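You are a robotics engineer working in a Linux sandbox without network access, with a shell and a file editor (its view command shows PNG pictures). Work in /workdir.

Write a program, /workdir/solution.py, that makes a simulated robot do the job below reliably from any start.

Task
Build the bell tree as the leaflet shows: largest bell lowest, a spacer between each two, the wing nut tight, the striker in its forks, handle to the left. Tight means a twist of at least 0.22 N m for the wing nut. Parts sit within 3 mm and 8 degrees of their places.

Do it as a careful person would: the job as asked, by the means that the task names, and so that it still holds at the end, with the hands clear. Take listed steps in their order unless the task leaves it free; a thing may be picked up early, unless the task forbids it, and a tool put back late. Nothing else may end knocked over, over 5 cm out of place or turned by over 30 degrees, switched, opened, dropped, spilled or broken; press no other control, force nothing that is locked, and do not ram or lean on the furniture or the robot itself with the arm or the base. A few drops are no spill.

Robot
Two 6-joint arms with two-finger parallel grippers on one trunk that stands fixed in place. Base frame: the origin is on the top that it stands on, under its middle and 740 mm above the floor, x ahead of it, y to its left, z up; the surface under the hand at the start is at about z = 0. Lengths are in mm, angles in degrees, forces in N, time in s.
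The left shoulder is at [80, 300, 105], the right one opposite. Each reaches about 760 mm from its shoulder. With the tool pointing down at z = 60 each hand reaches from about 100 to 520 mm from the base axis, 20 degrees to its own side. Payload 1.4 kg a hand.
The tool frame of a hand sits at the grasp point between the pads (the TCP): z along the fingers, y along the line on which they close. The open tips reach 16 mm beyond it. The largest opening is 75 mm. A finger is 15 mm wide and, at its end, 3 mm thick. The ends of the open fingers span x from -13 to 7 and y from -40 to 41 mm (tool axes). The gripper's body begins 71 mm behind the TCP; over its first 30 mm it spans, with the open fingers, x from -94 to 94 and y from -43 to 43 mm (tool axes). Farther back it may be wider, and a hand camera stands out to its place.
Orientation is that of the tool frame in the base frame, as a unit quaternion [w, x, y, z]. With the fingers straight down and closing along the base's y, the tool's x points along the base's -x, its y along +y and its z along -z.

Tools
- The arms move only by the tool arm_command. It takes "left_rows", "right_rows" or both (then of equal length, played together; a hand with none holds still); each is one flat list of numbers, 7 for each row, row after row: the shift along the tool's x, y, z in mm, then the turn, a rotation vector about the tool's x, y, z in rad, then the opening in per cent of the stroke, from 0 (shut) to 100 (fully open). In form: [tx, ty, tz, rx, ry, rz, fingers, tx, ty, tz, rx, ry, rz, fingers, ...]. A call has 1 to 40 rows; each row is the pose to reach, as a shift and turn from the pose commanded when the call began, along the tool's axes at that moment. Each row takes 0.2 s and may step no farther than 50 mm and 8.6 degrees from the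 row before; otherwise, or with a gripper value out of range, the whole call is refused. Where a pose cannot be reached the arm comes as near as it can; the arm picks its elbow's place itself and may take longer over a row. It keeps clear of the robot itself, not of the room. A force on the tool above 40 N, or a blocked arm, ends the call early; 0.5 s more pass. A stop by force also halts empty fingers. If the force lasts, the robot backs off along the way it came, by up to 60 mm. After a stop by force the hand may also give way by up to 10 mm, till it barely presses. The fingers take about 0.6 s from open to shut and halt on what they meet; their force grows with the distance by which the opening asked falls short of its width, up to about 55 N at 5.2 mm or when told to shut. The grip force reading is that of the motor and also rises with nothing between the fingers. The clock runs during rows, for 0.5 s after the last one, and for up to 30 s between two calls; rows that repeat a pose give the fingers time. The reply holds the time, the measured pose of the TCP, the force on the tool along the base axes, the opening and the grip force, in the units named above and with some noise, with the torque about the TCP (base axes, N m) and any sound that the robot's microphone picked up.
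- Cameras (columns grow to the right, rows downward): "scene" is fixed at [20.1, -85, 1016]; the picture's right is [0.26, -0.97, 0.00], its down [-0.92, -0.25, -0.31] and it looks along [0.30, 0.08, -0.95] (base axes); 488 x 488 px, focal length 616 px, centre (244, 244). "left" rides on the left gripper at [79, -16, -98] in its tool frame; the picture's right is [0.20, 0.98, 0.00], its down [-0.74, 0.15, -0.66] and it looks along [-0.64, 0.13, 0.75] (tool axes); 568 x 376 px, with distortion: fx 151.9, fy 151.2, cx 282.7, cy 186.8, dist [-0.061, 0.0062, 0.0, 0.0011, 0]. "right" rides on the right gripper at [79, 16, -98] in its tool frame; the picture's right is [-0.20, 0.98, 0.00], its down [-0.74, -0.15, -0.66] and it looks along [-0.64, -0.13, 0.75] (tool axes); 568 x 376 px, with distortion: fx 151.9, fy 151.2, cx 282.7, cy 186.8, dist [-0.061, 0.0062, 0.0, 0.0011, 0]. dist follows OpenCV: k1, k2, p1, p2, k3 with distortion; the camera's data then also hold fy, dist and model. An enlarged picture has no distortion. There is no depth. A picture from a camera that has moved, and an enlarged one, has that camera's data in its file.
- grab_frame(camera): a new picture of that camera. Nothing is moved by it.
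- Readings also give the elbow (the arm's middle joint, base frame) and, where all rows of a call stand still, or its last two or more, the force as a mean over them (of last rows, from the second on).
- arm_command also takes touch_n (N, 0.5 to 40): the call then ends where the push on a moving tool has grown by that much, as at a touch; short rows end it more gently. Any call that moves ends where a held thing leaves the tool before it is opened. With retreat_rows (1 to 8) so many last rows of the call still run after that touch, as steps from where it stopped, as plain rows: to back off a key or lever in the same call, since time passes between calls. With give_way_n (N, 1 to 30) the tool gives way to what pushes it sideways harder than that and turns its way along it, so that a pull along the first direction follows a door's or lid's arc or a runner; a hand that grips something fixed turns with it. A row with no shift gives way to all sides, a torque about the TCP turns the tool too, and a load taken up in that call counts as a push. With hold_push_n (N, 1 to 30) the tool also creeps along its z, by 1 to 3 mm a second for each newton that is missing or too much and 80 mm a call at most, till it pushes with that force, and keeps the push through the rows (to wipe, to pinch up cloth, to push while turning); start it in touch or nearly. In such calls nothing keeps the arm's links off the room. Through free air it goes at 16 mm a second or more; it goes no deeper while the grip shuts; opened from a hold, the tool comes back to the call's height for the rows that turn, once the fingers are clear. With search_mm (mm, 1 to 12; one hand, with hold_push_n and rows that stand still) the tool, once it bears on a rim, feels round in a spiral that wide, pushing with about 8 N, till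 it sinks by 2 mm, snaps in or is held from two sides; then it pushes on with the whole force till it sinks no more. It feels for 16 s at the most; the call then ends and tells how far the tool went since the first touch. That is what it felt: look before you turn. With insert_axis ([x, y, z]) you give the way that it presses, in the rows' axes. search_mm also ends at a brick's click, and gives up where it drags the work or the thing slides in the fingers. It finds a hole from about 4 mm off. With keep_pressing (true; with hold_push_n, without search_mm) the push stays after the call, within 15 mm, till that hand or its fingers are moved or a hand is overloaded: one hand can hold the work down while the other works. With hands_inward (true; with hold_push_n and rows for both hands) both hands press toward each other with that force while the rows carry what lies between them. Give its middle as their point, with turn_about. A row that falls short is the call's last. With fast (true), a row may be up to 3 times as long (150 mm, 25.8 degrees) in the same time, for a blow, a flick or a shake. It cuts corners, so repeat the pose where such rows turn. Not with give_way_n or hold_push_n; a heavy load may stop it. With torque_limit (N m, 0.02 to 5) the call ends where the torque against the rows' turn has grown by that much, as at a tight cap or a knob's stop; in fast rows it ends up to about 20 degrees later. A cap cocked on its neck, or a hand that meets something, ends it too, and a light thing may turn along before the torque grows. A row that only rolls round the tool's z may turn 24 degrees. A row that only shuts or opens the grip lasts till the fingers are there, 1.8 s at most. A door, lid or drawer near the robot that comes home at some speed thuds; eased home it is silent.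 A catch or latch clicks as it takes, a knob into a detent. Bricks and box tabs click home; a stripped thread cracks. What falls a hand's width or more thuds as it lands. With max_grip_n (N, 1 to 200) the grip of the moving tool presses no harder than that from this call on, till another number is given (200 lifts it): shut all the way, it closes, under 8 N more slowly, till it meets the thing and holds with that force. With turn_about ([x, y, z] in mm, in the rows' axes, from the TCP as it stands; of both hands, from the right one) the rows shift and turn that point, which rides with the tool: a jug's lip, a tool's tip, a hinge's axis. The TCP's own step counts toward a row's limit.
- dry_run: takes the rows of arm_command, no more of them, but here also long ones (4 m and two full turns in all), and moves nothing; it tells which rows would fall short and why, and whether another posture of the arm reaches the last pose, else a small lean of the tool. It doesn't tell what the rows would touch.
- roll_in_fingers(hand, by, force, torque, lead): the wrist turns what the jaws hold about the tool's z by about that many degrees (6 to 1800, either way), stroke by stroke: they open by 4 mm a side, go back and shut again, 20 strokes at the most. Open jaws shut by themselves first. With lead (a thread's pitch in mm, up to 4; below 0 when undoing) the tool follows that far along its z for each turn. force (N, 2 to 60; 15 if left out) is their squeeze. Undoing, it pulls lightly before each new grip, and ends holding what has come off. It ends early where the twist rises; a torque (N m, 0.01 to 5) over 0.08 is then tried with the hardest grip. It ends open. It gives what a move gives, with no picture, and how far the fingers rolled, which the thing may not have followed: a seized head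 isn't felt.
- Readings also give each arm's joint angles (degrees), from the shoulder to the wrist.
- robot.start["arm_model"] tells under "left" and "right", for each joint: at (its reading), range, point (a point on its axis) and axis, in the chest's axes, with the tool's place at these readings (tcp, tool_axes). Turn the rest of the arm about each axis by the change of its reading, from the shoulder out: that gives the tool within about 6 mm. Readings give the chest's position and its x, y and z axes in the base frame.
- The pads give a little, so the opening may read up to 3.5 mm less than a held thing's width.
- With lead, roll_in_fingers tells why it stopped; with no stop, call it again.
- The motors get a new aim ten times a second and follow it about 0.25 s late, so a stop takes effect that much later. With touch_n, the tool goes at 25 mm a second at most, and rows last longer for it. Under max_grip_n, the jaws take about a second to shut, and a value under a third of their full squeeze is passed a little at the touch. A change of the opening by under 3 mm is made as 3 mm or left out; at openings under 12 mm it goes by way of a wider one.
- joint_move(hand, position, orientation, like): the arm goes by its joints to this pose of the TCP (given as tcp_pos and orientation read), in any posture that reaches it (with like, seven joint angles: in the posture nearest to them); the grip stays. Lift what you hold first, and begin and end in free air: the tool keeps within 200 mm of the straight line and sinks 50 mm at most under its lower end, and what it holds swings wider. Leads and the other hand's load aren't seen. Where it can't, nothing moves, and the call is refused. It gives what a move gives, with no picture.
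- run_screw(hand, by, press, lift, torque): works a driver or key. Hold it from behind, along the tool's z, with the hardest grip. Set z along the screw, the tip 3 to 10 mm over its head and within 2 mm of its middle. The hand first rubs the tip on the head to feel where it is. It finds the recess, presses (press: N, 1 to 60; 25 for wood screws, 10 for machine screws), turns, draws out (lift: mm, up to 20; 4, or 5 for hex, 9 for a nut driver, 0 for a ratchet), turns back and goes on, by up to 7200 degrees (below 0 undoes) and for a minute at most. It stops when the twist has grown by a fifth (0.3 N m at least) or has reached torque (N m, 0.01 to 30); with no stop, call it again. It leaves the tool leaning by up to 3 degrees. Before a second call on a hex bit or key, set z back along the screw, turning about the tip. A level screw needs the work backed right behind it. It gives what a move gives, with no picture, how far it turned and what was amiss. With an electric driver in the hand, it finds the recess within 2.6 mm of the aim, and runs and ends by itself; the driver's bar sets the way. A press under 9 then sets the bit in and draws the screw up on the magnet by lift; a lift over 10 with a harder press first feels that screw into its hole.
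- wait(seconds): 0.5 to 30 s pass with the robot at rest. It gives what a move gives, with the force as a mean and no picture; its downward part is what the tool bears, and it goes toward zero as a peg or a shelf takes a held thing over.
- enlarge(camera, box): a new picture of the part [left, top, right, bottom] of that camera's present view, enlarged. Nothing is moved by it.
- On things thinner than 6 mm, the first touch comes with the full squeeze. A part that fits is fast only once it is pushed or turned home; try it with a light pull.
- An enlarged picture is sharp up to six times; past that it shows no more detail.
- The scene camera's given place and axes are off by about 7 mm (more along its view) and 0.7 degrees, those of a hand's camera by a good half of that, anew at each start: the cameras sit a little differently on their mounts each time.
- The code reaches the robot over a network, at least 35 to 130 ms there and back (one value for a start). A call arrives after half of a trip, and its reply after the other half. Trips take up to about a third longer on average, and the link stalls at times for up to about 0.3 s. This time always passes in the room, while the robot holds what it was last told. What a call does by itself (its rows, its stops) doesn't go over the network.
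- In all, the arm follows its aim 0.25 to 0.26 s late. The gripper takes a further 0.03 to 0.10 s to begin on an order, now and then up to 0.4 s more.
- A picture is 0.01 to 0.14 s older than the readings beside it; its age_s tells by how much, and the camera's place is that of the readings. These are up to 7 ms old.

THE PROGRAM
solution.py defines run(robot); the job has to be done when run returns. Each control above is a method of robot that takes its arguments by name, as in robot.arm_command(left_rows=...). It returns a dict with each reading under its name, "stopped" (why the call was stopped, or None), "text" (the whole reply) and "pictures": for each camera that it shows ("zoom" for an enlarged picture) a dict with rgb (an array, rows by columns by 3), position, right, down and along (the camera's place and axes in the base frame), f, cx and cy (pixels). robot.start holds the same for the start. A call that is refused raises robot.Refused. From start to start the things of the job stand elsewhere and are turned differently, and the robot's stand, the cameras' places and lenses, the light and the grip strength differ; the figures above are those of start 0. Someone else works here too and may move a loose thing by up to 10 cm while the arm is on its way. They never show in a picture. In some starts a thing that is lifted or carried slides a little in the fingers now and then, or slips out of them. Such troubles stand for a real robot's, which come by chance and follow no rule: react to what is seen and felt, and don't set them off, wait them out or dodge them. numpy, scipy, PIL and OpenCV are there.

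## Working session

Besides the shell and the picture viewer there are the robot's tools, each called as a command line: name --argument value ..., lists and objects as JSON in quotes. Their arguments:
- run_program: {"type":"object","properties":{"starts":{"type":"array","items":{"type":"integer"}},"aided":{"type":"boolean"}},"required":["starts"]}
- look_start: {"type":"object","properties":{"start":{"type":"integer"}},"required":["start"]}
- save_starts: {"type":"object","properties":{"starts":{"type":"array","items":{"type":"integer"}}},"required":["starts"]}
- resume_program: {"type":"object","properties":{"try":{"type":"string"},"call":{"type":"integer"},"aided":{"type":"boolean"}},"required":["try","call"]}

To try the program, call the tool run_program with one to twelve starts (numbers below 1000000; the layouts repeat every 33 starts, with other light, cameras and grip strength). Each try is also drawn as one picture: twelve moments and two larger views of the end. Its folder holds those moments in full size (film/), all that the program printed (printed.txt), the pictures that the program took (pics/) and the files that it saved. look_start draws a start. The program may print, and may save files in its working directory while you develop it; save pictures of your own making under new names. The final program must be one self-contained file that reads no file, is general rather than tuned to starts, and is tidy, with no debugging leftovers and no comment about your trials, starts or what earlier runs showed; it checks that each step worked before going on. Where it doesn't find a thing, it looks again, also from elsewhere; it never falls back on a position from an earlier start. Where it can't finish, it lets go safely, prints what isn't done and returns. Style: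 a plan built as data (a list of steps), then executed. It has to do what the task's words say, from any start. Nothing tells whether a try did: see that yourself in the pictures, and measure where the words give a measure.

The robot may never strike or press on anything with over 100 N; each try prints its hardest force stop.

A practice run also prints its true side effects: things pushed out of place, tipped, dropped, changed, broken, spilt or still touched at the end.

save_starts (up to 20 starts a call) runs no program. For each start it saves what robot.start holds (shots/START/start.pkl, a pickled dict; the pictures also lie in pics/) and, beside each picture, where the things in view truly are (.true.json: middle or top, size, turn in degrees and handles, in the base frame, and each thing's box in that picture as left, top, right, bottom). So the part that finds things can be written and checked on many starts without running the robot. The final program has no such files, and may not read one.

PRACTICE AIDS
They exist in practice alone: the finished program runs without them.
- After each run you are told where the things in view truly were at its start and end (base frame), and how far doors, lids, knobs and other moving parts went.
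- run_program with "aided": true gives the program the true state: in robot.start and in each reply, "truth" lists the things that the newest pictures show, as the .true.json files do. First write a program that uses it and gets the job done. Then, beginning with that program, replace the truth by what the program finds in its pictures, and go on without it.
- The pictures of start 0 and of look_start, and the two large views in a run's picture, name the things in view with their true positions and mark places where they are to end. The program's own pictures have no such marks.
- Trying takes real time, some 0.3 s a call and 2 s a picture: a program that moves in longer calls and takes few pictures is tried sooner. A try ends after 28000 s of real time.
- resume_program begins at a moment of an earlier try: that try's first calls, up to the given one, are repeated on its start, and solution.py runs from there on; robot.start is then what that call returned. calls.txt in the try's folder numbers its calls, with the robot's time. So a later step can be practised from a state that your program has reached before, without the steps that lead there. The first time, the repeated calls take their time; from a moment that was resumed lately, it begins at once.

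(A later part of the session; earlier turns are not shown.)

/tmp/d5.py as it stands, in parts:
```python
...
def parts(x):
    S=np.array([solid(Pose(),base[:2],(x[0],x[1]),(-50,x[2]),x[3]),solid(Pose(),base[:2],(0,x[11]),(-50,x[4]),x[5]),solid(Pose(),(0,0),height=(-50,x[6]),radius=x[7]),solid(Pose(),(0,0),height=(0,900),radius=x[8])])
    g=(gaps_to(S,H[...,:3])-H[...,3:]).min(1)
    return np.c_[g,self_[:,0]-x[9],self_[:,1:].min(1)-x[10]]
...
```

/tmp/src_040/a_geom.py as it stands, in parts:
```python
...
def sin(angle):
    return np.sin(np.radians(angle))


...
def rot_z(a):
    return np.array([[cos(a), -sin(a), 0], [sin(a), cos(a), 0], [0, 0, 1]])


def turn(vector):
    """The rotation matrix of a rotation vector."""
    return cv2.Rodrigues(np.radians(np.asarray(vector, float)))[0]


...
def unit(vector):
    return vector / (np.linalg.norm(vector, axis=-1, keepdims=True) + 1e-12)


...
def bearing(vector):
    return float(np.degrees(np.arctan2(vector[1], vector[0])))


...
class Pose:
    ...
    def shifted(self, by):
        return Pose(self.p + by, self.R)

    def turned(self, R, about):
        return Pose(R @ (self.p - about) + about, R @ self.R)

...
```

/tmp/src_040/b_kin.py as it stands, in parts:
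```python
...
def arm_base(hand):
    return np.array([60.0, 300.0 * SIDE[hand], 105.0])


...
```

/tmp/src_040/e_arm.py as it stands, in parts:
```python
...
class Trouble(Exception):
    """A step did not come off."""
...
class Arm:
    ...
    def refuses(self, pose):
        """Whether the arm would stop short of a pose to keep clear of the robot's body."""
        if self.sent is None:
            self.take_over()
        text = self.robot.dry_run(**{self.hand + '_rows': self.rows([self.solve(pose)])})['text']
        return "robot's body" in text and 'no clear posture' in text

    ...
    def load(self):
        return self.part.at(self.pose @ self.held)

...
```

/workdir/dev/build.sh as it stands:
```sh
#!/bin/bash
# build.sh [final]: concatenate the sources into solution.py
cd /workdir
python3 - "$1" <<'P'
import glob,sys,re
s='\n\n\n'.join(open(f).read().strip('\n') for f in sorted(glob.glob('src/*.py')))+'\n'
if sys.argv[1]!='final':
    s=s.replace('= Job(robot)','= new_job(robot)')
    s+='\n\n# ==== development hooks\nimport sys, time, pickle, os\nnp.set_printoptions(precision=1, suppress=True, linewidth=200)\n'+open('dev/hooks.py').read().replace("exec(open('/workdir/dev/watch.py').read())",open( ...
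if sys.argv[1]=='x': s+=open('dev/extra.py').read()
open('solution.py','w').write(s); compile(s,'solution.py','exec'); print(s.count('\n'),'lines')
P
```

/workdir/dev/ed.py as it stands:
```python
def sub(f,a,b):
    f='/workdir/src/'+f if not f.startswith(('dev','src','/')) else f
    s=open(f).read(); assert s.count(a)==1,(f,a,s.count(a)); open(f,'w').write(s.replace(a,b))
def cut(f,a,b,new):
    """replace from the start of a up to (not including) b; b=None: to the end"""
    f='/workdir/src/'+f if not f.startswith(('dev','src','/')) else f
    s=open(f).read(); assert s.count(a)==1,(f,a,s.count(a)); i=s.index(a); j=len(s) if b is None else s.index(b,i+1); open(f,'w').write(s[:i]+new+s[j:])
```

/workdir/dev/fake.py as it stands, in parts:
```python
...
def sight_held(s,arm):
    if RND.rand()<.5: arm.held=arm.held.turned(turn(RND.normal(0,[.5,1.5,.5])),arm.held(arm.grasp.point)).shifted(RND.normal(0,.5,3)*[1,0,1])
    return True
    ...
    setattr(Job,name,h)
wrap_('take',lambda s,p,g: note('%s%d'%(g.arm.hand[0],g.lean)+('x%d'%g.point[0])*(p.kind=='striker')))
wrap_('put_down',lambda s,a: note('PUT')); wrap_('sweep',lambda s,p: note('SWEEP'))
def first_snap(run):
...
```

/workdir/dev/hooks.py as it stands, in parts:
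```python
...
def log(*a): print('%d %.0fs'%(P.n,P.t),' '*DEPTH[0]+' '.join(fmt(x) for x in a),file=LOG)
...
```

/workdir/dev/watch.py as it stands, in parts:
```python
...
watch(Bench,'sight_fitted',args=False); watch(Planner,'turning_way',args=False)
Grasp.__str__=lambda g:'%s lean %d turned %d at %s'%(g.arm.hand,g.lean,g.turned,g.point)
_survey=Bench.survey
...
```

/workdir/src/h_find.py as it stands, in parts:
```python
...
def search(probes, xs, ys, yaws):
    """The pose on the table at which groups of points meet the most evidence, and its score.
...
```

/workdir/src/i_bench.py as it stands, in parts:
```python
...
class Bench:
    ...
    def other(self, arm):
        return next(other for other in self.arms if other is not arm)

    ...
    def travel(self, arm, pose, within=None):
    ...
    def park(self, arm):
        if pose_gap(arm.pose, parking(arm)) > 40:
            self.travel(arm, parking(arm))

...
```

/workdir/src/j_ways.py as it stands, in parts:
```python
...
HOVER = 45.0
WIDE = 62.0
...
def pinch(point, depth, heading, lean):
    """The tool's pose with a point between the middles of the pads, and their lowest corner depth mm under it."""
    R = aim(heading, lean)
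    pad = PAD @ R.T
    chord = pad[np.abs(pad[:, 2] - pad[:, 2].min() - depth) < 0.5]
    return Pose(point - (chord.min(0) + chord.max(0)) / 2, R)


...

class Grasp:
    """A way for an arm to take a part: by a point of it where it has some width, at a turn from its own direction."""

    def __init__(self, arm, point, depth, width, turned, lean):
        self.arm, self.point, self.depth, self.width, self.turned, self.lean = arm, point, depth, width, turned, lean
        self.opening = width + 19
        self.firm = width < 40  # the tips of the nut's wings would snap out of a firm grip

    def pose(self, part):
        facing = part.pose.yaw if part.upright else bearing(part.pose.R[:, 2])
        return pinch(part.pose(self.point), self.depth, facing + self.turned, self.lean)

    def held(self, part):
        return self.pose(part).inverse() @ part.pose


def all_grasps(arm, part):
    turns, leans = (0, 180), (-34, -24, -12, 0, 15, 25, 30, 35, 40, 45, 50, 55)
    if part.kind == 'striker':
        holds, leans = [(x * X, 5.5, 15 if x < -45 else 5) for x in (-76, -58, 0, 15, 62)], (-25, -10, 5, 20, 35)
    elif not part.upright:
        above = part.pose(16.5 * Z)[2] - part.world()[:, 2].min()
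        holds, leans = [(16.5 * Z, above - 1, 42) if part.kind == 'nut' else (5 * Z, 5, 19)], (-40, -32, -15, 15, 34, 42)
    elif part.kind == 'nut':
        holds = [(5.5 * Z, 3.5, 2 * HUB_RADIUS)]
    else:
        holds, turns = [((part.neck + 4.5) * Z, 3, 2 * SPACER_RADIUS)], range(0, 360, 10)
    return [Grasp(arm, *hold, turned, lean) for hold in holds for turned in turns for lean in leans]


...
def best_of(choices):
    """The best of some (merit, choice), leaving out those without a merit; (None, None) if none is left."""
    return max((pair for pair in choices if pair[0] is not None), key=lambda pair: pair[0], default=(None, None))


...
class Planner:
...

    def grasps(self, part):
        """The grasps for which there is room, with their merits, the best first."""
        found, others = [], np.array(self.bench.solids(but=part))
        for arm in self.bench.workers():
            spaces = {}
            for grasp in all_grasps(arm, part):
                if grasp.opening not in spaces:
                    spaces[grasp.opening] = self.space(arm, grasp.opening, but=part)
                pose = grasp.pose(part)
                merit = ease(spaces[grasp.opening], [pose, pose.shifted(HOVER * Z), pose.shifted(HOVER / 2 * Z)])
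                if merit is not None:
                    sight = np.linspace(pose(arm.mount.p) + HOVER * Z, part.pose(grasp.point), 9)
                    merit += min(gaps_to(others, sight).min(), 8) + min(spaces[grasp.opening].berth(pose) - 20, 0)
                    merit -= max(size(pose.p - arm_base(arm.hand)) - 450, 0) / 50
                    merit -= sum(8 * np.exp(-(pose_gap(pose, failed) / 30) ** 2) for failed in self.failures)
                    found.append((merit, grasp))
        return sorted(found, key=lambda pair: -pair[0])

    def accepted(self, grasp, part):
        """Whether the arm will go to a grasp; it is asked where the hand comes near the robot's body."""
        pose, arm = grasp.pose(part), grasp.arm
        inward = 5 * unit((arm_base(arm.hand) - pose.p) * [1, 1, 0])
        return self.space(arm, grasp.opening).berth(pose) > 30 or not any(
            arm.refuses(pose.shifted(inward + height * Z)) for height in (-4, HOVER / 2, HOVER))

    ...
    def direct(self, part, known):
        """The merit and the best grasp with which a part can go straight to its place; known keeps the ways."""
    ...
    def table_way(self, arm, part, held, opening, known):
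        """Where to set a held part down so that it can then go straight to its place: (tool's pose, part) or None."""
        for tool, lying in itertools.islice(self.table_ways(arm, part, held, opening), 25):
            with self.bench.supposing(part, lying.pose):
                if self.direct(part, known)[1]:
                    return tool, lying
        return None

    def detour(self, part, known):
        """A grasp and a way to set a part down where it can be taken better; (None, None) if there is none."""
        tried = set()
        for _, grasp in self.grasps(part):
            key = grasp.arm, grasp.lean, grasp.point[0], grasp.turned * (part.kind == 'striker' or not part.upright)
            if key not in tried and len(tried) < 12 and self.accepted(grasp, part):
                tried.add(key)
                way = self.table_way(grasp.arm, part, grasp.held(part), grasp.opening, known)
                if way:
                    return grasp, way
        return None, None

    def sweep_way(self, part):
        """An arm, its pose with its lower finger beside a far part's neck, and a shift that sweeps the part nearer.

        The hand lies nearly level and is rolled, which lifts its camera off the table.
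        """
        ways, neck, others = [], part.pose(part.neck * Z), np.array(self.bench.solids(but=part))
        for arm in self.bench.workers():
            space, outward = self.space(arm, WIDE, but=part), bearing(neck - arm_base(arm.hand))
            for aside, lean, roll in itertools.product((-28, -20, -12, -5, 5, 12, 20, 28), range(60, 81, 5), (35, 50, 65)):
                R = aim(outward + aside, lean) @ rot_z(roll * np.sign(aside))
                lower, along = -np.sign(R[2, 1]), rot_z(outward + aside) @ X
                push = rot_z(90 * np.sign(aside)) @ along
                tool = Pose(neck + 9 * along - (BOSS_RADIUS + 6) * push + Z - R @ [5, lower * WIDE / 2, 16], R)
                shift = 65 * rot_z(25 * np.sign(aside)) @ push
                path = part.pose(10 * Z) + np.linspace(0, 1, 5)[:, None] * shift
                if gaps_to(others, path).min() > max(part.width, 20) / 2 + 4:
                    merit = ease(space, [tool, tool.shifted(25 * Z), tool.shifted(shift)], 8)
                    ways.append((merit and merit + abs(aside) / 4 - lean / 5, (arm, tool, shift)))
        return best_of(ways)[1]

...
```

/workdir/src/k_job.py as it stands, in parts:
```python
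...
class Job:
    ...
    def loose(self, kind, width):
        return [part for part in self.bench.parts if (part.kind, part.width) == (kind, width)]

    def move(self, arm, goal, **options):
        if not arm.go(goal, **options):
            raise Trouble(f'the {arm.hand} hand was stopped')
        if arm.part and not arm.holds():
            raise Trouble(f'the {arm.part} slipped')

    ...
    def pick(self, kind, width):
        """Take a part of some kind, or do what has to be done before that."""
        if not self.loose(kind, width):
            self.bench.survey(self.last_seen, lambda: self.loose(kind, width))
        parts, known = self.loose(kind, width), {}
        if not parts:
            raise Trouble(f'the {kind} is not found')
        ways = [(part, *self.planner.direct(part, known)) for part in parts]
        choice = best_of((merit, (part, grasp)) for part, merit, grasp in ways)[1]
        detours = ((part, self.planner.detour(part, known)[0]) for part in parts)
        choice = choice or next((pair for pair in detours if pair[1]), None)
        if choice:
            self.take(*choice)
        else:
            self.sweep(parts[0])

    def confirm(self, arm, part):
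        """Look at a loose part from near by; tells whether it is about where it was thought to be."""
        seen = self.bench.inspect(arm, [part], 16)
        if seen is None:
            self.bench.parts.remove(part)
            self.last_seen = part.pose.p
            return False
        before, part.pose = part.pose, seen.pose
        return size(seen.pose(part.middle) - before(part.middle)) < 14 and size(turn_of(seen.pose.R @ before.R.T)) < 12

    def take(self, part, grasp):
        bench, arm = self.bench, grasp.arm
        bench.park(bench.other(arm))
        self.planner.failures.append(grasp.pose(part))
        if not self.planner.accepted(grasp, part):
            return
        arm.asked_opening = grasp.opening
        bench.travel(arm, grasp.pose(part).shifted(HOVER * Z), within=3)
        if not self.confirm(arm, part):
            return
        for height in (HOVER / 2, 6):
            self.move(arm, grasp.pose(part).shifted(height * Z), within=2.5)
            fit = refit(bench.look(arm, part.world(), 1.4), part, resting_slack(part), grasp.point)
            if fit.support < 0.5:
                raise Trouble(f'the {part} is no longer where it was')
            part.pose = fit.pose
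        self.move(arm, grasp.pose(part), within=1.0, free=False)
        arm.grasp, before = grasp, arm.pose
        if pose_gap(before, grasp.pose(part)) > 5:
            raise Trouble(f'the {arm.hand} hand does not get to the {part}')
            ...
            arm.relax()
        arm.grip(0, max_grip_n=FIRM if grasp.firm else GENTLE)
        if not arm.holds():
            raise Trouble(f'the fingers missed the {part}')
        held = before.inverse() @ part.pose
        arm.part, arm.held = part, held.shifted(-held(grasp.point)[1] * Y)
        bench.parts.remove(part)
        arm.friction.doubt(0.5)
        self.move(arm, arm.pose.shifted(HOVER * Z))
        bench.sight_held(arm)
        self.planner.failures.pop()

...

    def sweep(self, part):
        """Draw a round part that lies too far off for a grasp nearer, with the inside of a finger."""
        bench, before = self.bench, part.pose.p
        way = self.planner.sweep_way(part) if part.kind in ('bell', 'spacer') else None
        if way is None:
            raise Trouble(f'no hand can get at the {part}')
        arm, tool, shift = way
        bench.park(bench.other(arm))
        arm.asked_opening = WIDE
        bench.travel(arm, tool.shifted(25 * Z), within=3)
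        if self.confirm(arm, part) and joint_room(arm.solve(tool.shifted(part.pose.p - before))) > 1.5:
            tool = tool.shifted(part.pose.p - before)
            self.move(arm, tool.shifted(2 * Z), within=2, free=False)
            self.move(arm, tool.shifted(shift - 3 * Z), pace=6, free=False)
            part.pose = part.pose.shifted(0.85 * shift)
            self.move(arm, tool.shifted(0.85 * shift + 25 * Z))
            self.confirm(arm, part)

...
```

```bash
cd /workdir && cat > /tmp/a.py <<'E'
import pickle,re,collections,numpy as np
np.set_printoptions(precision=0,suppress=True)
o=pickle.load(open('runs/045_start53/dry.pkl','rb')); print(len(o))
c=collections.Counter(re.sub(r'[-\d.]+','#',t[-1])[:330] for t in o)
for k,v in c.most_common(6): print(v,k)
def short(t):
    m=re.search(r'by (?:about )?([\d.]+) mm',t); return float(m.group(1)) if m else 0
for t in sorted(o,key=lambda t:short(t[-1]))[:25]: print(t[:3],'berth %.0f room %.0f'%t[3:5],t[5],short(t[-1]), 'short' in t[-1])
E
python3 /tmp/a.py
```

```text
183
84 left hand would fall short: row # (row #: the arm would meet the robot's body; short by # mm and # degrees; no clear posture reaches the last pose from here)
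41 left hand would fall short: row # (row #: the arm would meet the robot's body; short by # mm and # degrees; no clear posture reaches the last pose from here; it does with the tool turned by [#, #, #] degrees about the base axes)
19 left hand would fall short: row # (row #: joint # at its end (# is at the shoulder); short by # mm and # degrees; no clear posture reaches the last pose from here)
17 left hand would fall short: row # (row #: joint # at its end (# is at the shoulder); short by # mm and # degrees; no clear posture reaches the last pose from here; it does with the tool turned by [#, #, #] degrees about the base axes)
11 every row is in reach
10 left hand would fall short: row # (row #: joint # at its end (# is at the shoulder); short by # mm and # degrees; another posture of the arm reaches the last pose)
(-35, 0, -22) berth -16 room 8 [-31.  15. 136.  70.  92. -37.] 0 False
(-35, 15, -22) berth -12 room 8 [-41.  16. 135.  70.  88. -33.] 0 False
(-35, 30, -22) berth -18 room -23 [-50.  16. 134.  70.  85. -28.] 0 False
(-35, 345, -22) berth -19 room 8 [-21.  13. 138.  69.  95. -41.] 0 False
(-25, 0, -22) berth -12 room 20 [-36.   7. 139.  68.  88. -41.] 0 False
(-25, 15, -22) berth -12 room 9 [-45.   7. 138.  68.  85. -36.] 0 False
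(-25, 330, -22) berth -18 room 12 [-17.   3. 143.  68.  94. -50.] 0 False
(-25, 345, -22) berth -17 room 19 [-27.   5. 140.  68.  91. -45.] 0 False
(-12, 0, -22) berth -10 room 18 [-44.  -4. 142.  66.  83. -47.] 0 False
(-12, 330, -22) berth -16 room 4 [-27.  -6. 144.  67.  88. -59.] 0 False
(-12, 345, -22) berth -14 room 11 [-36.  -5. 143.  67.  86. -53.] 0 False
(-25, 315, -22) berth -18 room 0 [ -7.  -0. 146.  67.  97. -54.] 13.0 True
(-12, 45, 22) berth -20 room -9 [-27.  -9. 146.  63. 106.  24.] 23.0 True
(-12, 315, -22) berth -18 room -4 [-19.  -9. 146.  68.  91. -65.] 24.0 True
(12, 300, -22) berth -22 room -5 [-39. -15. 146.  73.  81. -98.] 24.0 True
(-12, 60, 22) berth -20 room 8 [-35.  -7. 144.  64. 104.  31.] 26.0 True
(-35, 75, 22) berth -22 room -38 [-54.  16. 134.  70.  95.  30.] 27.0 True
(-25, 45, 22) berth -18 room 5 [-32.   5. 140.  66. 103.  23.] 27.0 True
(-12, 75, 22) berth -22 room 21 [-43.  -5. 143.  65. 102.  37.] 27.0 True
(-12, 90, 22) berth -23 room 5 [-52.  -4. 142.  66.  99.  43.] 27.0 True
(0, 60, 22) berth -22 room 3 [-27. -19. 149.  63. 108.  35.] 27.0 True
(-25, 90, 22) berth -24 room -39 [-59.   7. 138.  68.  94.  38.] 28.0 True
(0, 75, 22) berth -22 room 9 [-35. -16. 147.  64. 106.  43.] 28.0 True
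(-35, 90, 22) berth -27 room -69 [-64.  16. 135.  70.  91.  34.] 29.0 True
(-25, 75, 22) berth -21 room -9 [-50.   7. 138.  68.  97.  33.] 29.0 True
```

```bash
cd /workdir && cat > /tmp/e1.py <<'E'
import sys; sys.path.insert(0,'dev')
from ed import *
cut('j_ways.py','class Grasp:','    def held(self, part):','''class Grasp:
    """A way for an arm to take a part: by a point of it where it has some width, at a turn from its own direction.

    A hand that is banked to one side, or that has the nut by the tips of its wings, holds only well enough to move it.
    """

    def __init__(self, arm, point, depth, width, turned, lean, bank):
        self.arm, self.point, self.depth, self.width = arm, point, depth, width
        self.turned, self.lean, self.bank = turned, lean, bank
        self.opening = width + (12 if bank else 19)
        self.firm = width < 40 and not bank

    def pose(self, part):
        point = part.pose(self.point)
        heading = self.turned + (part.pose.yaw if part.upright else bearing(part.pose.R[:, 2]))
        tool = pinch(point, self.depth, heading, self.lean).turned(turn(self.bank * rot_z(heading) @ X), point)
        return tool.shifted(0.4 * self.width * abs(sin(self.bank)) * Z)

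''')
sub('j_ways.py','def all_grasps(arm, part):','def all_grasps(arm, part, banks):')
sub('j_ways.py',"return [Grasp(arm, *hold, turned, lean) for hold in holds for turned in turns for lean in leans]","return [Grasp(arm, *hold, *angles) for hold in holds for angles in itertools.product(turns, leans, banks)]")
sub('j_ways.py','def grasps(self, part):','def grasps(self, part, banks=(0,)):')
sub('j_ways.py','all_grasps(arm, part):\n                if','all_grasps(arm, part, banks):\n                if')
sub('j_ways.py','def detour(self, part, known):','def detour(self, part, known, banks=(0,)):')
sub('j_ways.py',"""        for _, grasp in self.grasps(part):
            key = grasp.arm, grasp.lean, grasp.point[0], grasp.turned * (part.kind == 'striker' or not part.upright)
""","""        for _, grasp in self.grasps(part, banks):
            key = grasp.arm, grasp.lean, grasp.bank, grasp.point[0], grasp.turned * (part.kind == 'striker' or not part.upright)
""")
sub('j_ways.py','''"""A grasp and a way to set a part down where it can be taken better; (None, None) if there is none."""''','''"""A grasp with which a part can be set down where it can be taken better, or None."""''')
sub('j_ways.py','''                way = self.table_way(grasp.arm, part, grasp.held(part), grasp.opening, known)
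                if way:
                    return grasp, way
        return None, None
''','''                if self.table_way(grasp.arm, part, grasp.held(part), grasp.opening, known):
                    return grasp
        return None
''')
sub('j_ways.py','''        ways, neck, others = [], part.pose(part.neck * Z)''','''        if part.kind not in ('bell', 'spacer'):
            return None
        ways, neck, others = [], part.pose(part.neck * Z)''')
cut('k_job.py',"        ways = [(part, *self.planner.direct","    def confirm(",'''        ways = [(part, *self.planner.direct(part, known)) for part in parts]
        choice = best_of((merit, (part, grasp)) for part, merit, grasp in ways)[1]
        if choice:
            return self.take(*choice)
        for banks in ((0,), (-14, 14), (-23, 23)):
            for part in parts:
                grasp = self.planner.detour(part, known, banks)
                if grasp:
                    return self.take(part, grasp)
            for part in parts if banks == (0,) else []:
                way = self.planner.sweep_way(part)
                if way:
                    return self.sweep(part, *way)
        raise Trouble(f'no hand can get at the {parts[0]}')

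''')
cut('k_job.py',"    def sweep(self, part):","        bench.park(bench.other(arm))\n        arm.asked_opening = WIDE",'''    def sweep(self, part, arm, tool, shift):
        """Draw a round part that lies too far off for a grasp nearer, with the inside of a finger."""
        bench, before = self.bench, part.pose.p
''')
E
python3 /tmp/e1.py; sed -i "s/wrap_('sweep',lambda s,p: note('SWEEP'))/wrap_('sweep',lambda s,*a: note('SWEEP'))/; s/note('%s%d'%(g.arm.hand\[0\],g.lean)+/note('%s%d'%(g.arm.hand[0],g.lean)+('b%d'%g.bank)*bool(g.bank)+/" dev/fake.py
sed -i "s/Grasp.__str__=lambda g:'%s lean %d turned %d at %s'%(g.arm.hand,g.lean,g.turned,g.point)/Grasp.__str__=lambda g:'%s lean %d turned %d bank %d at %s'%(g.arm.hand,g.lean,g.turned,g.bank,g.point)/" dev/watch.py
cat > dev/extra.py <<'E'

_make=make_plan
def make_plan(job):
    plan=_make(job); return plan[:[s.words for s in plan].index('put a spacer on the 64 mm bell')+1]
E
dev/build.sh x; dev/res.sh 042_start53 568
```

```text
2520 lines
/workdir/runs/042_start53/snap0568.pkl
```

resume_program --try "042_start53" --call 568

```text
start 53: the program ran to its end; ended at 768 s after 291 calls; force stops 0; side effects: none; picture: runs/046_start53/film.png
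truly, at the start (base frame, mm): bell tree stand middle [335.0, 109.0, 89.0], turned 85.0 degrees; cup bell middle [399.0, -74.0, 18.0], turned -82.0 degrees; cup bell middle [383.0, 412.0, 17.0], turned -77.0 degrees; spacer middle [288.0, 260.0, 5.0], turned -116.0 degrees; cup bell middle [305.0, -190.0, 16.0], turned -90.0 degrees; spacer middle [291.0, 389.0, 5.0], turned -60.0 degrees; cup bell middle [411.0, 301.0, 15.0], turned -3.0 degrees; spacer middle [143.0, 290.0, 5.0], turned -83.0 degrees; cup bell middle [481.0, -209.0, 14.0], turned 24.0 degrees; spacer middle [108.0, 362.0, 5.0], turned -60.0 degrees; cup bell middle [165.0, -62.0, 13.0], turned -89.0 degrees; striker middle [234.0, -128.0, 7.0], turned -90.0 degrees; wing nut middle [315.0, 317.0, 11.0], turned -125.0 degrees; leaflet middle [612.0, 143.0, 133.0], turned -95.0 degrees
truly, at the end (base frame, mm): bell tree stand middle [335.0, 109.0, 89.0], turned 85.0 degrees; cup bell middle [322.0, 110.0, 44.0], turned -88.0 degrees; cup bell middle [322.0, 110.0, 65.0], turned -104.0 degrees; cup bell middle [322.0, 110.0, 87.0], turned -80.0 degrees; cup bell middle [322.0, 110.0, 109.0], turned -40.0 degrees; cup bell middle [322.0, 110.0, 131.0], turned 60.0 degrees; spacer middle [108.0, 362.0, 5.0], turned -60.0 degrees; cup bell middle [165.0, -62.0, 13.0], turned -89.0 degrees; wing nut middle [315.0, 317.0, 11.0], turned -125.0 degrees; leaflet middle [612.0, 143.0, 133.0], turned -95.0 degrees
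Stopped: no hand can get at the spacer. Not done: put a spacer on the 64 mm bell.
```

```bash
cd /workdir && cut -c1-170 runs/046_start53/log.txt | head -40
```

```text
568 0s STEP put a spacer on the 64 mm bell
620 0s > recover
673 699s > recover
719 714s > recover
764 727s > recover
809 739s > recover
854 752s > recover
858 765s GAVE UP no hand can get at the spacer
858 765s STEP 
858 765s STEP 
859 768s END cpu 35
```

```bash
cd /workdir && cat > dev/extra.py <<'E'

def pick(s,kind,width):
    b=s.bench; p=s.loose(kind,width)[0]
    for bank in (-14,-23,-30):
        for m,g in s.planner.grasps(p,(bank,))[:8]:
            pose=g.pose(p); inward=unit((arm_base(g.arm.hand)-pose.p)*[1,1,0])
            log(g,'%.1f'%m,[''.join('X' if g.arm.refuses(pose.shifted(k*inward+h*Z)) else '.' for h in (-4,22,45)) for k in (0,2.5,5)],bool(s.planner.table_way(g.arm,p,g.held(p),g.opening,{})))
    raise SystemExit
Job.pick=pick
E
dev/build.sh x
```

```text
2525 lines
```

resume_program --try "042_start53" --call 568

```text
start 53: the program ran to its end; ended at 754 s after 171 calls; force stops 0; side effects: none; picture: runs/047_start53/film.png
truly, at the start (base frame, mm): bell tree stand middle [335.0, 109.0, 89.0], turned 85.0 degrees; cup bell middle [399.0, -74.0, 18.0], turned -82.0 degrees; cup bell middle [383.0, 412.0, 17.0], turned -77.0 degrees; spacer middle [288.0, 260.0, 5.0], turned -116.0 degrees; cup bell middle [305.0, -190.0, 16.0], turned -90.0 degrees; spacer middle [291.0, 389.0, 5.0], turned -60.0 degrees; cup bell middle [411.0, 301.0, 15.0], turned -3.0 degrees; spacer middle [143.0, 290.0, 5.0], turned -83.0 degrees; cup bell middle [481.0, -209.0, 14.0], turned 24.0 degrees; spacer middle [108.0, 362.0, 5.0], turned -60.0 degrees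; cup bell middle [165.0, -62.0, 13.0], turned -89.0 degrees; striker middle [234.0, -128.0, 7.0], turned -90.0 degrees; wing nut middle [315.0, 317.0, 11.0], turned -125.0 degrees; leaflet middle [612.0, 143.0, 133.0], turned -95.0 degrees
truly, at the end (base frame, mm): bell tree stand middle [335.0, 109.0, 89.0], turned 85.0 degrees; cup bell middle [322.0, 110.0, 44.0], turned -88.0 degrees; cup bell middle [322.0, 110.0, 65.0], turned -104.0 degrees; cup bell middle [322.0, 110.0, 87.0], turned -80.0 degrees; cup bell middle [322.0, 110.0, 109.0], turned -40.0 degrees; cup bell middle [322.0, 110.0, 131.0], turned 60.0 degrees; spacer middle [108.0, 362.0, 5.0], turned -60.0 degrees; cup bell middle [165.0, -62.0, 13.0], turned -89.0 degrees; wing nut middle [315.0, 317.0, 11.0], turned -125.0 degrees; leaflet middle [612.0, 143.0, 133.0], turned -95.0 degrees
```

```bash
cd /workdir && cut -c1-170 runs/047_start53/log.txt | head -40
```

```text
568 0s STEP put a spacer on the 64 mm bell
577 0s left lean -24 turned 0 bank -14 at [0.  0.  4.5] -10.6 [.XX .XX .XX] True
586 0s left lean -12 turned 0 bank -14 at [0.  0.  4.5] -10.7 [.XX .XX XXX] True
595 0s left lean -24 turned 350 bank -14 at [0.  0.  4.5] -15.3 [.XX .XX .XX] True
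604 0s left lean -34 turned 0 bank -14 at [0.  0.  4.5] -16.4 [.XX .XX XXX] True
613 0s left lean -34 turned 350 bank -14 at [0.  0.  4.5] -16.8 [.XX .XX .XX] True
622 0s left lean -34 turned 340 bank -14 at [0.  0.  4.5] -20.0 [.XX .XX .XX] True
631 0s left lean -24 turned 10 bank -23 at [0.  0.  4.5] -6.6 [.XX .XX .XX] True
640 0s left lean -24 turned 0 bank -23 at [0.  0.  4.5] -7.5 [..X .XX .XX] True
649 0s left lean -12 turned 0 bank -23 at [0.  0.  4.5] -7.8 [..X .XX .XX] True
658 0s left lean -34 turned 10 bank -23 at [0.  0.  4.5] -11.3 [.XX .XX .XX] True
667 0s left lean -24 turned 350 bank -23 at [0.  0.  4.5] -12.1 [.XX .XX .XX] True
676 0s left lean -34 turned 0 bank -23 at [0.  0.  4.5] -12.7 [.XX .XX .XX] True
685 0s left lean -12 turned 10 bank -23 at [0.  0.  4.5] -12.7 [.XX .XX .XX] True
694 0s left lean -12 turned 350 bank -23 at [0.  0.  4.5] -13.0 [.X. .XX .XX] True
703 0s left lean -12 turned 350 bank -30 at [0.  0.  4.5] -9.6 [.X. .XX .XX] True
712 0s left lean -12 turned 340 bank -30 at [0.  0.  4.5] -13.7 [.X. .X. XXX] True
721 0s left lean -24 turned 310 bank -30 at [0.  0.  4.5] -24.0 [XXX XXX XXX] True
730 0s left lean -34 turned 320 bank -30 at [0.  0.  4.5] -25.6 [XXX XXX XXX] True
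739 0s left lean -34 turned 310 bank -30 at [0.  0.  4.5] -25.9 [XXX XXX XXX] True
739 0s END cpu 63
```

```bash
cd /workdir && cat > /tmp/e1.py <<'E'
import sys; sys.path.insert(0,'dev')
from ed import *
sub('j_ways.py','''    def pose(self, part):
''','''    def pose(self, part, height=0.0):
        """The tool's pose at the part, or at a height on the way to it; a banked hand comes along its fingers."""
''')
sub('j_ways.py',"""        return tool.shifted(0.4 * self.width * abs(sin(self.bank)) * Z)
""","""        return tool.shifted(0.4 * self.width * abs(sin(self.bank)) * Z - height * tool.R[:, 2] if self.bank else height * Z)
""")
sub('j_ways.py',"[pose, pose.shifted(HOVER * Z), pose.shifted(HOVER / 2 * Z)])","[pose, grasp.pose(part, HOVER), grasp.pose(part, HOVER / 2)])")
sub('j_ways.py',"np.linspace(pose(arm.mount.p) + HOVER * Z,","np.linspace(grasp.pose(part, HOVER)(arm.mount.p),")
sub('j_ways.py',"arm.refuses(pose.shifted(inward + height * Z))","arm.refuses(grasp.pose(part, height).shifted(inward))")
sub('k_job.py',"bench.travel(arm, grasp.pose(part).shifted(HOVER * Z), within=3)","bench.travel(arm, grasp.pose(part, HOVER), within=3)")
sub('k_job.py',"grasp.pose(part).shifted(height * Z), within=2.5","grasp.pose(part, height), within=2.5")
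sub('k_job.py',"""        self.move(arm, arm.pose.shifted(HOVER * Z))
        bench.sight_held(arm)
        self.planner.failures.pop()""","""        self.move(arm, grasp.pose(part, HOVER))
        bench.sight_held(arm)
        self.planner.failures.pop()""")
E
python3 /tmp/e1.py
cat > dev/extra.py <<'E'

_make=make_plan
def make_plan(job):
    plan=_make(job); return plan[:[s.words for s in plan].index('put a spacer on the 64 mm bell')+1]
E
dev/build.sh x
```

```text
2521 lines
```

resume_program --try "042_start53" --call 568

```text
start 53: the program ran to its end; ended at 791 s after 81 calls; force stops 0; side effects: none; picture: runs/048_start53/film.png
truly, at the start (base frame, mm): bell tree stand middle [335.0, 109.0, 89.0], turned 85.0 degrees; cup bell middle [399.0, -74.0, 18.0], turned -82.0 degrees; cup bell middle [383.0, 412.0, 17.0], turned -77.0 degrees; spacer middle [288.0, 260.0, 5.0], turned -116.0 degrees; cup bell middle [305.0, -190.0, 16.0], turned -90.0 degrees; spacer middle [291.0, 389.0, 5.0], turned -60.0 degrees; cup bell middle [411.0, 301.0, 15.0], turned -3.0 degrees; spacer middle [143.0, 290.0, 5.0], turned -83.0 degrees; cup bell middle [481.0, -209.0, 14.0], turned 24.0 degrees; spacer middle [108.0, 362.0, 5.0], turned -60.0 degrees; cup bell middle [165.0, -62.0, 13.0], turned -89.0 degrees; striker middle [234.0, -128.0, 7.0], turned -90.0 degrees; wing nut middle [315.0, 317.0, 11.0], turned -125.0 degrees; leaflet middle [612.0, 143.0, 133.0], turned -95.0 degrees
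truly, at the end (base frame, mm): bell tree stand middle [335.0, 109.0, 89.0], turned 85.0 degrees; cup bell middle [322.0, 110.0, 44.0], turned -88.0 degrees; cup bell middle [322.0, 110.0, 65.0], turned -104.0 degrees; cup bell middle [322.0, 110.0, 87.0], turned -80.0 degrees; cup bell middle [322.0, 110.0, 109.0], turned -40.0 degrees; cup bell middle [322.0, 110.0, 131.0], turned 60.0 degrees; spacer middle [322.0, 110.0, 150.0], turned 11.0 degrees; cup bell middle [165.0, -62.0, 13.0], turned -89.0 degrees; striker middle [234.0, -128.0, 7.0], turned -90.0 degrees; wing nut middle [315.0, 317.0, 11.0], turned -125.0 degrees; leaflet middle [612.0, 143.0, 133.0], turned -95.0 degrees
The bell tree is built.
```

```bash
cd /workdir && cut -c1-150 runs/048_start53/log.txt | head -36
```

```text
568 0s STEP put a spacer on the 64 mm bell
572 0s > take spacer<[109.  359.9   1. ] y-0 t0> left lean -24 turned 350 bank -14 at [0.  0.  4.5]
580 704s   inspect -> spacer<[107.  360.7   3.6] y-0 t0> 1.00/51 
580 704s  confirm left spacer<[107.  360.7   3.6] y-0 t0> -> True  
581 705s  move z29 off [-0.1 -0.4 -1.1] 0.4 deg op 31.00 F [2.1 0.7 0.1]
582 705s  refit spacer moved [-0.5  0.1 -0.1] turn [-0.2  0.1 -0. ] 1.00/56
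583 706s  move z15 off [-0.4 -1.3 -0.3] 0.1 deg op 31.00 F [1.6 0.1 0.2]
584 706s  refit spacer moved [ 0.1  0.2 -0.2] turn [-0.1 -0.1  0. ] 1.00/62
591 714s  move z9 off [0.8 0.3 1.2] 0.2 deg op 30.70 F [ 8.6 -1.2 15.5]
593 717s  move z49 off [ 0.3  2.  -0.8] 0.7 deg op 17.90 F [-0.2  0.5 -1.1]
594 717s   refit spacer moved [-0.5 -0.3 -2.3] turn [0.3 3.6 0. ] 0.62/29
594 717s  sight_held -> True 1.00/56 1.00/62 0.62/29 
594 717s > put_down left
598 729s  move z19 off [-0.8 -0.7 -1.5] 0.5 deg op 17.90 F [ 2.6  0.5 -0.3]
599 730s  move z1 off [-0.5 -0.1  4.9] 0.3 deg op 17.90 seat [165.9 -52.1   0.9] F [2.6 0.8 6.1]
602 734s  move z52 off [ 0.1 -0.3 -3.6] 0.7 deg op 31.00 F [-0.1 -0.2 -1.7]
603 734s   inspect -> spacer<[387.6 268.8   2.7] y50 t0> 1.00/60 
603 734s  confirm left spacer<[387.6 268.8   2.7] y50 t0> -> True  
603 734s > take spacer<[387.6 268.8   2.7] y50 t0> left lean 30 turned 220 bank 0 at [0.  0.  4.5]
605 744s   inspect -> spacer<[390.1 270.2   1.3] y50 t1> 0.99/69 
605 744s  confirm left spacer<[390.1 270.2   1.3] y50 t1> -> True  
607 746s  move z28 off [-0.3  1.6  0.8] 0.6 deg op 38.10 F [ 0.4 -0.7  1.7]
608 746s  refit spacer moved [ 0.  -0.1 -0.5] turn [ 0.  -0.1 -0. ] 1.00/72
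609 748s  move z11 off [-0.2 -1.8  1. ] 0.5 deg op 38.10 F [ 0.4 -0.4  1.1]
610 748s  refit spacer moved [-0.7 -0.2 -0.2] turn [ 0.5  0.1 -0. ] 1.00/74
617 755s  move z5 off [-0.4 -0.7 -0.5] 0.1 deg op 37.90 F [2.7 0.4 1. ]
619 758s  move z50 off [-1.4  3.9 -1.1] 0.5 deg op 17.30 F [-1.3  0.2 -2. ]
620 758s   refit spacer moved [-0.1 -0.1 -0.7] turn [ 0.1  0.6 -0. ] 1.00/42
620 758s  sight_held -> True 1.00/72 1.00/74 1.00/42 
620 758s > enter left -65.93
622 762s   refit spacer moved [ 0.1  0.  -0.2] turn [-0.   0.1 -0. ] 1.00/42
622 762s  sight_held -> True 1.00/42 
624 762s  sight_near -> <[336.9 106.6   0.5] y85 t0> 0.93/556 0.93/556 
624 762s   seat [ -2.1  -2.5 199.4]
626 766s  move z185 off [-0.1 -0.  -0.6] 0.3 deg op 17.30 F [ 2.3 -1.7  1.1]
628 766s  sight_near -> <[337.7 108.2   0.5] y85 t0> 0.94/488 0.94/488 
```

```bash
cd /workdir && cat dev/build.sh && wc -l src/*.py
```

```text
#!/bin/bash
# build.sh [final]: concatenate the sources into solution.py
cd /workdir
python3 - "$1" <<'P'
import glob,sys,re
s='\n\n\n'.join(open(f).read().strip('\n') for f in sorted(glob.glob('src/*.py')))+'\n'
if sys.argv[1]!='final':
    s=s.replace('= Job(robot)','= new_job(robot)')
    s+='\n\n# ==== development hooks\nimport sys, time, pickle, os\nnp.set_printoptions(precision=1, suppress=True, linewidth=200)\n'+open('dev/hooks.py').read().replace("exec(open('/workdir/dev/watch.py').read())",open('dev/watch.py').read())
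if sys.argv[1]=='x': s+=open('dev/extra.py').read()
open('solution.py','w').write(s); compile(s,'solution.py','exec'); print(s.count('\n'),'lines')
P
   113 src/a_geom.py
    52 src/b_kin.py
   133 src/c_shapes.py
   224 src/d_vision.py
   260 src/e_arm.py
   145 src/f_plan.py
   108 src/g_things.py
   166 src/h_find.py
   427 src/i_bench.py
   253 src/j_ways.py
   403 src/k_job.py
    46 src/z_run.py
  2330 total
```

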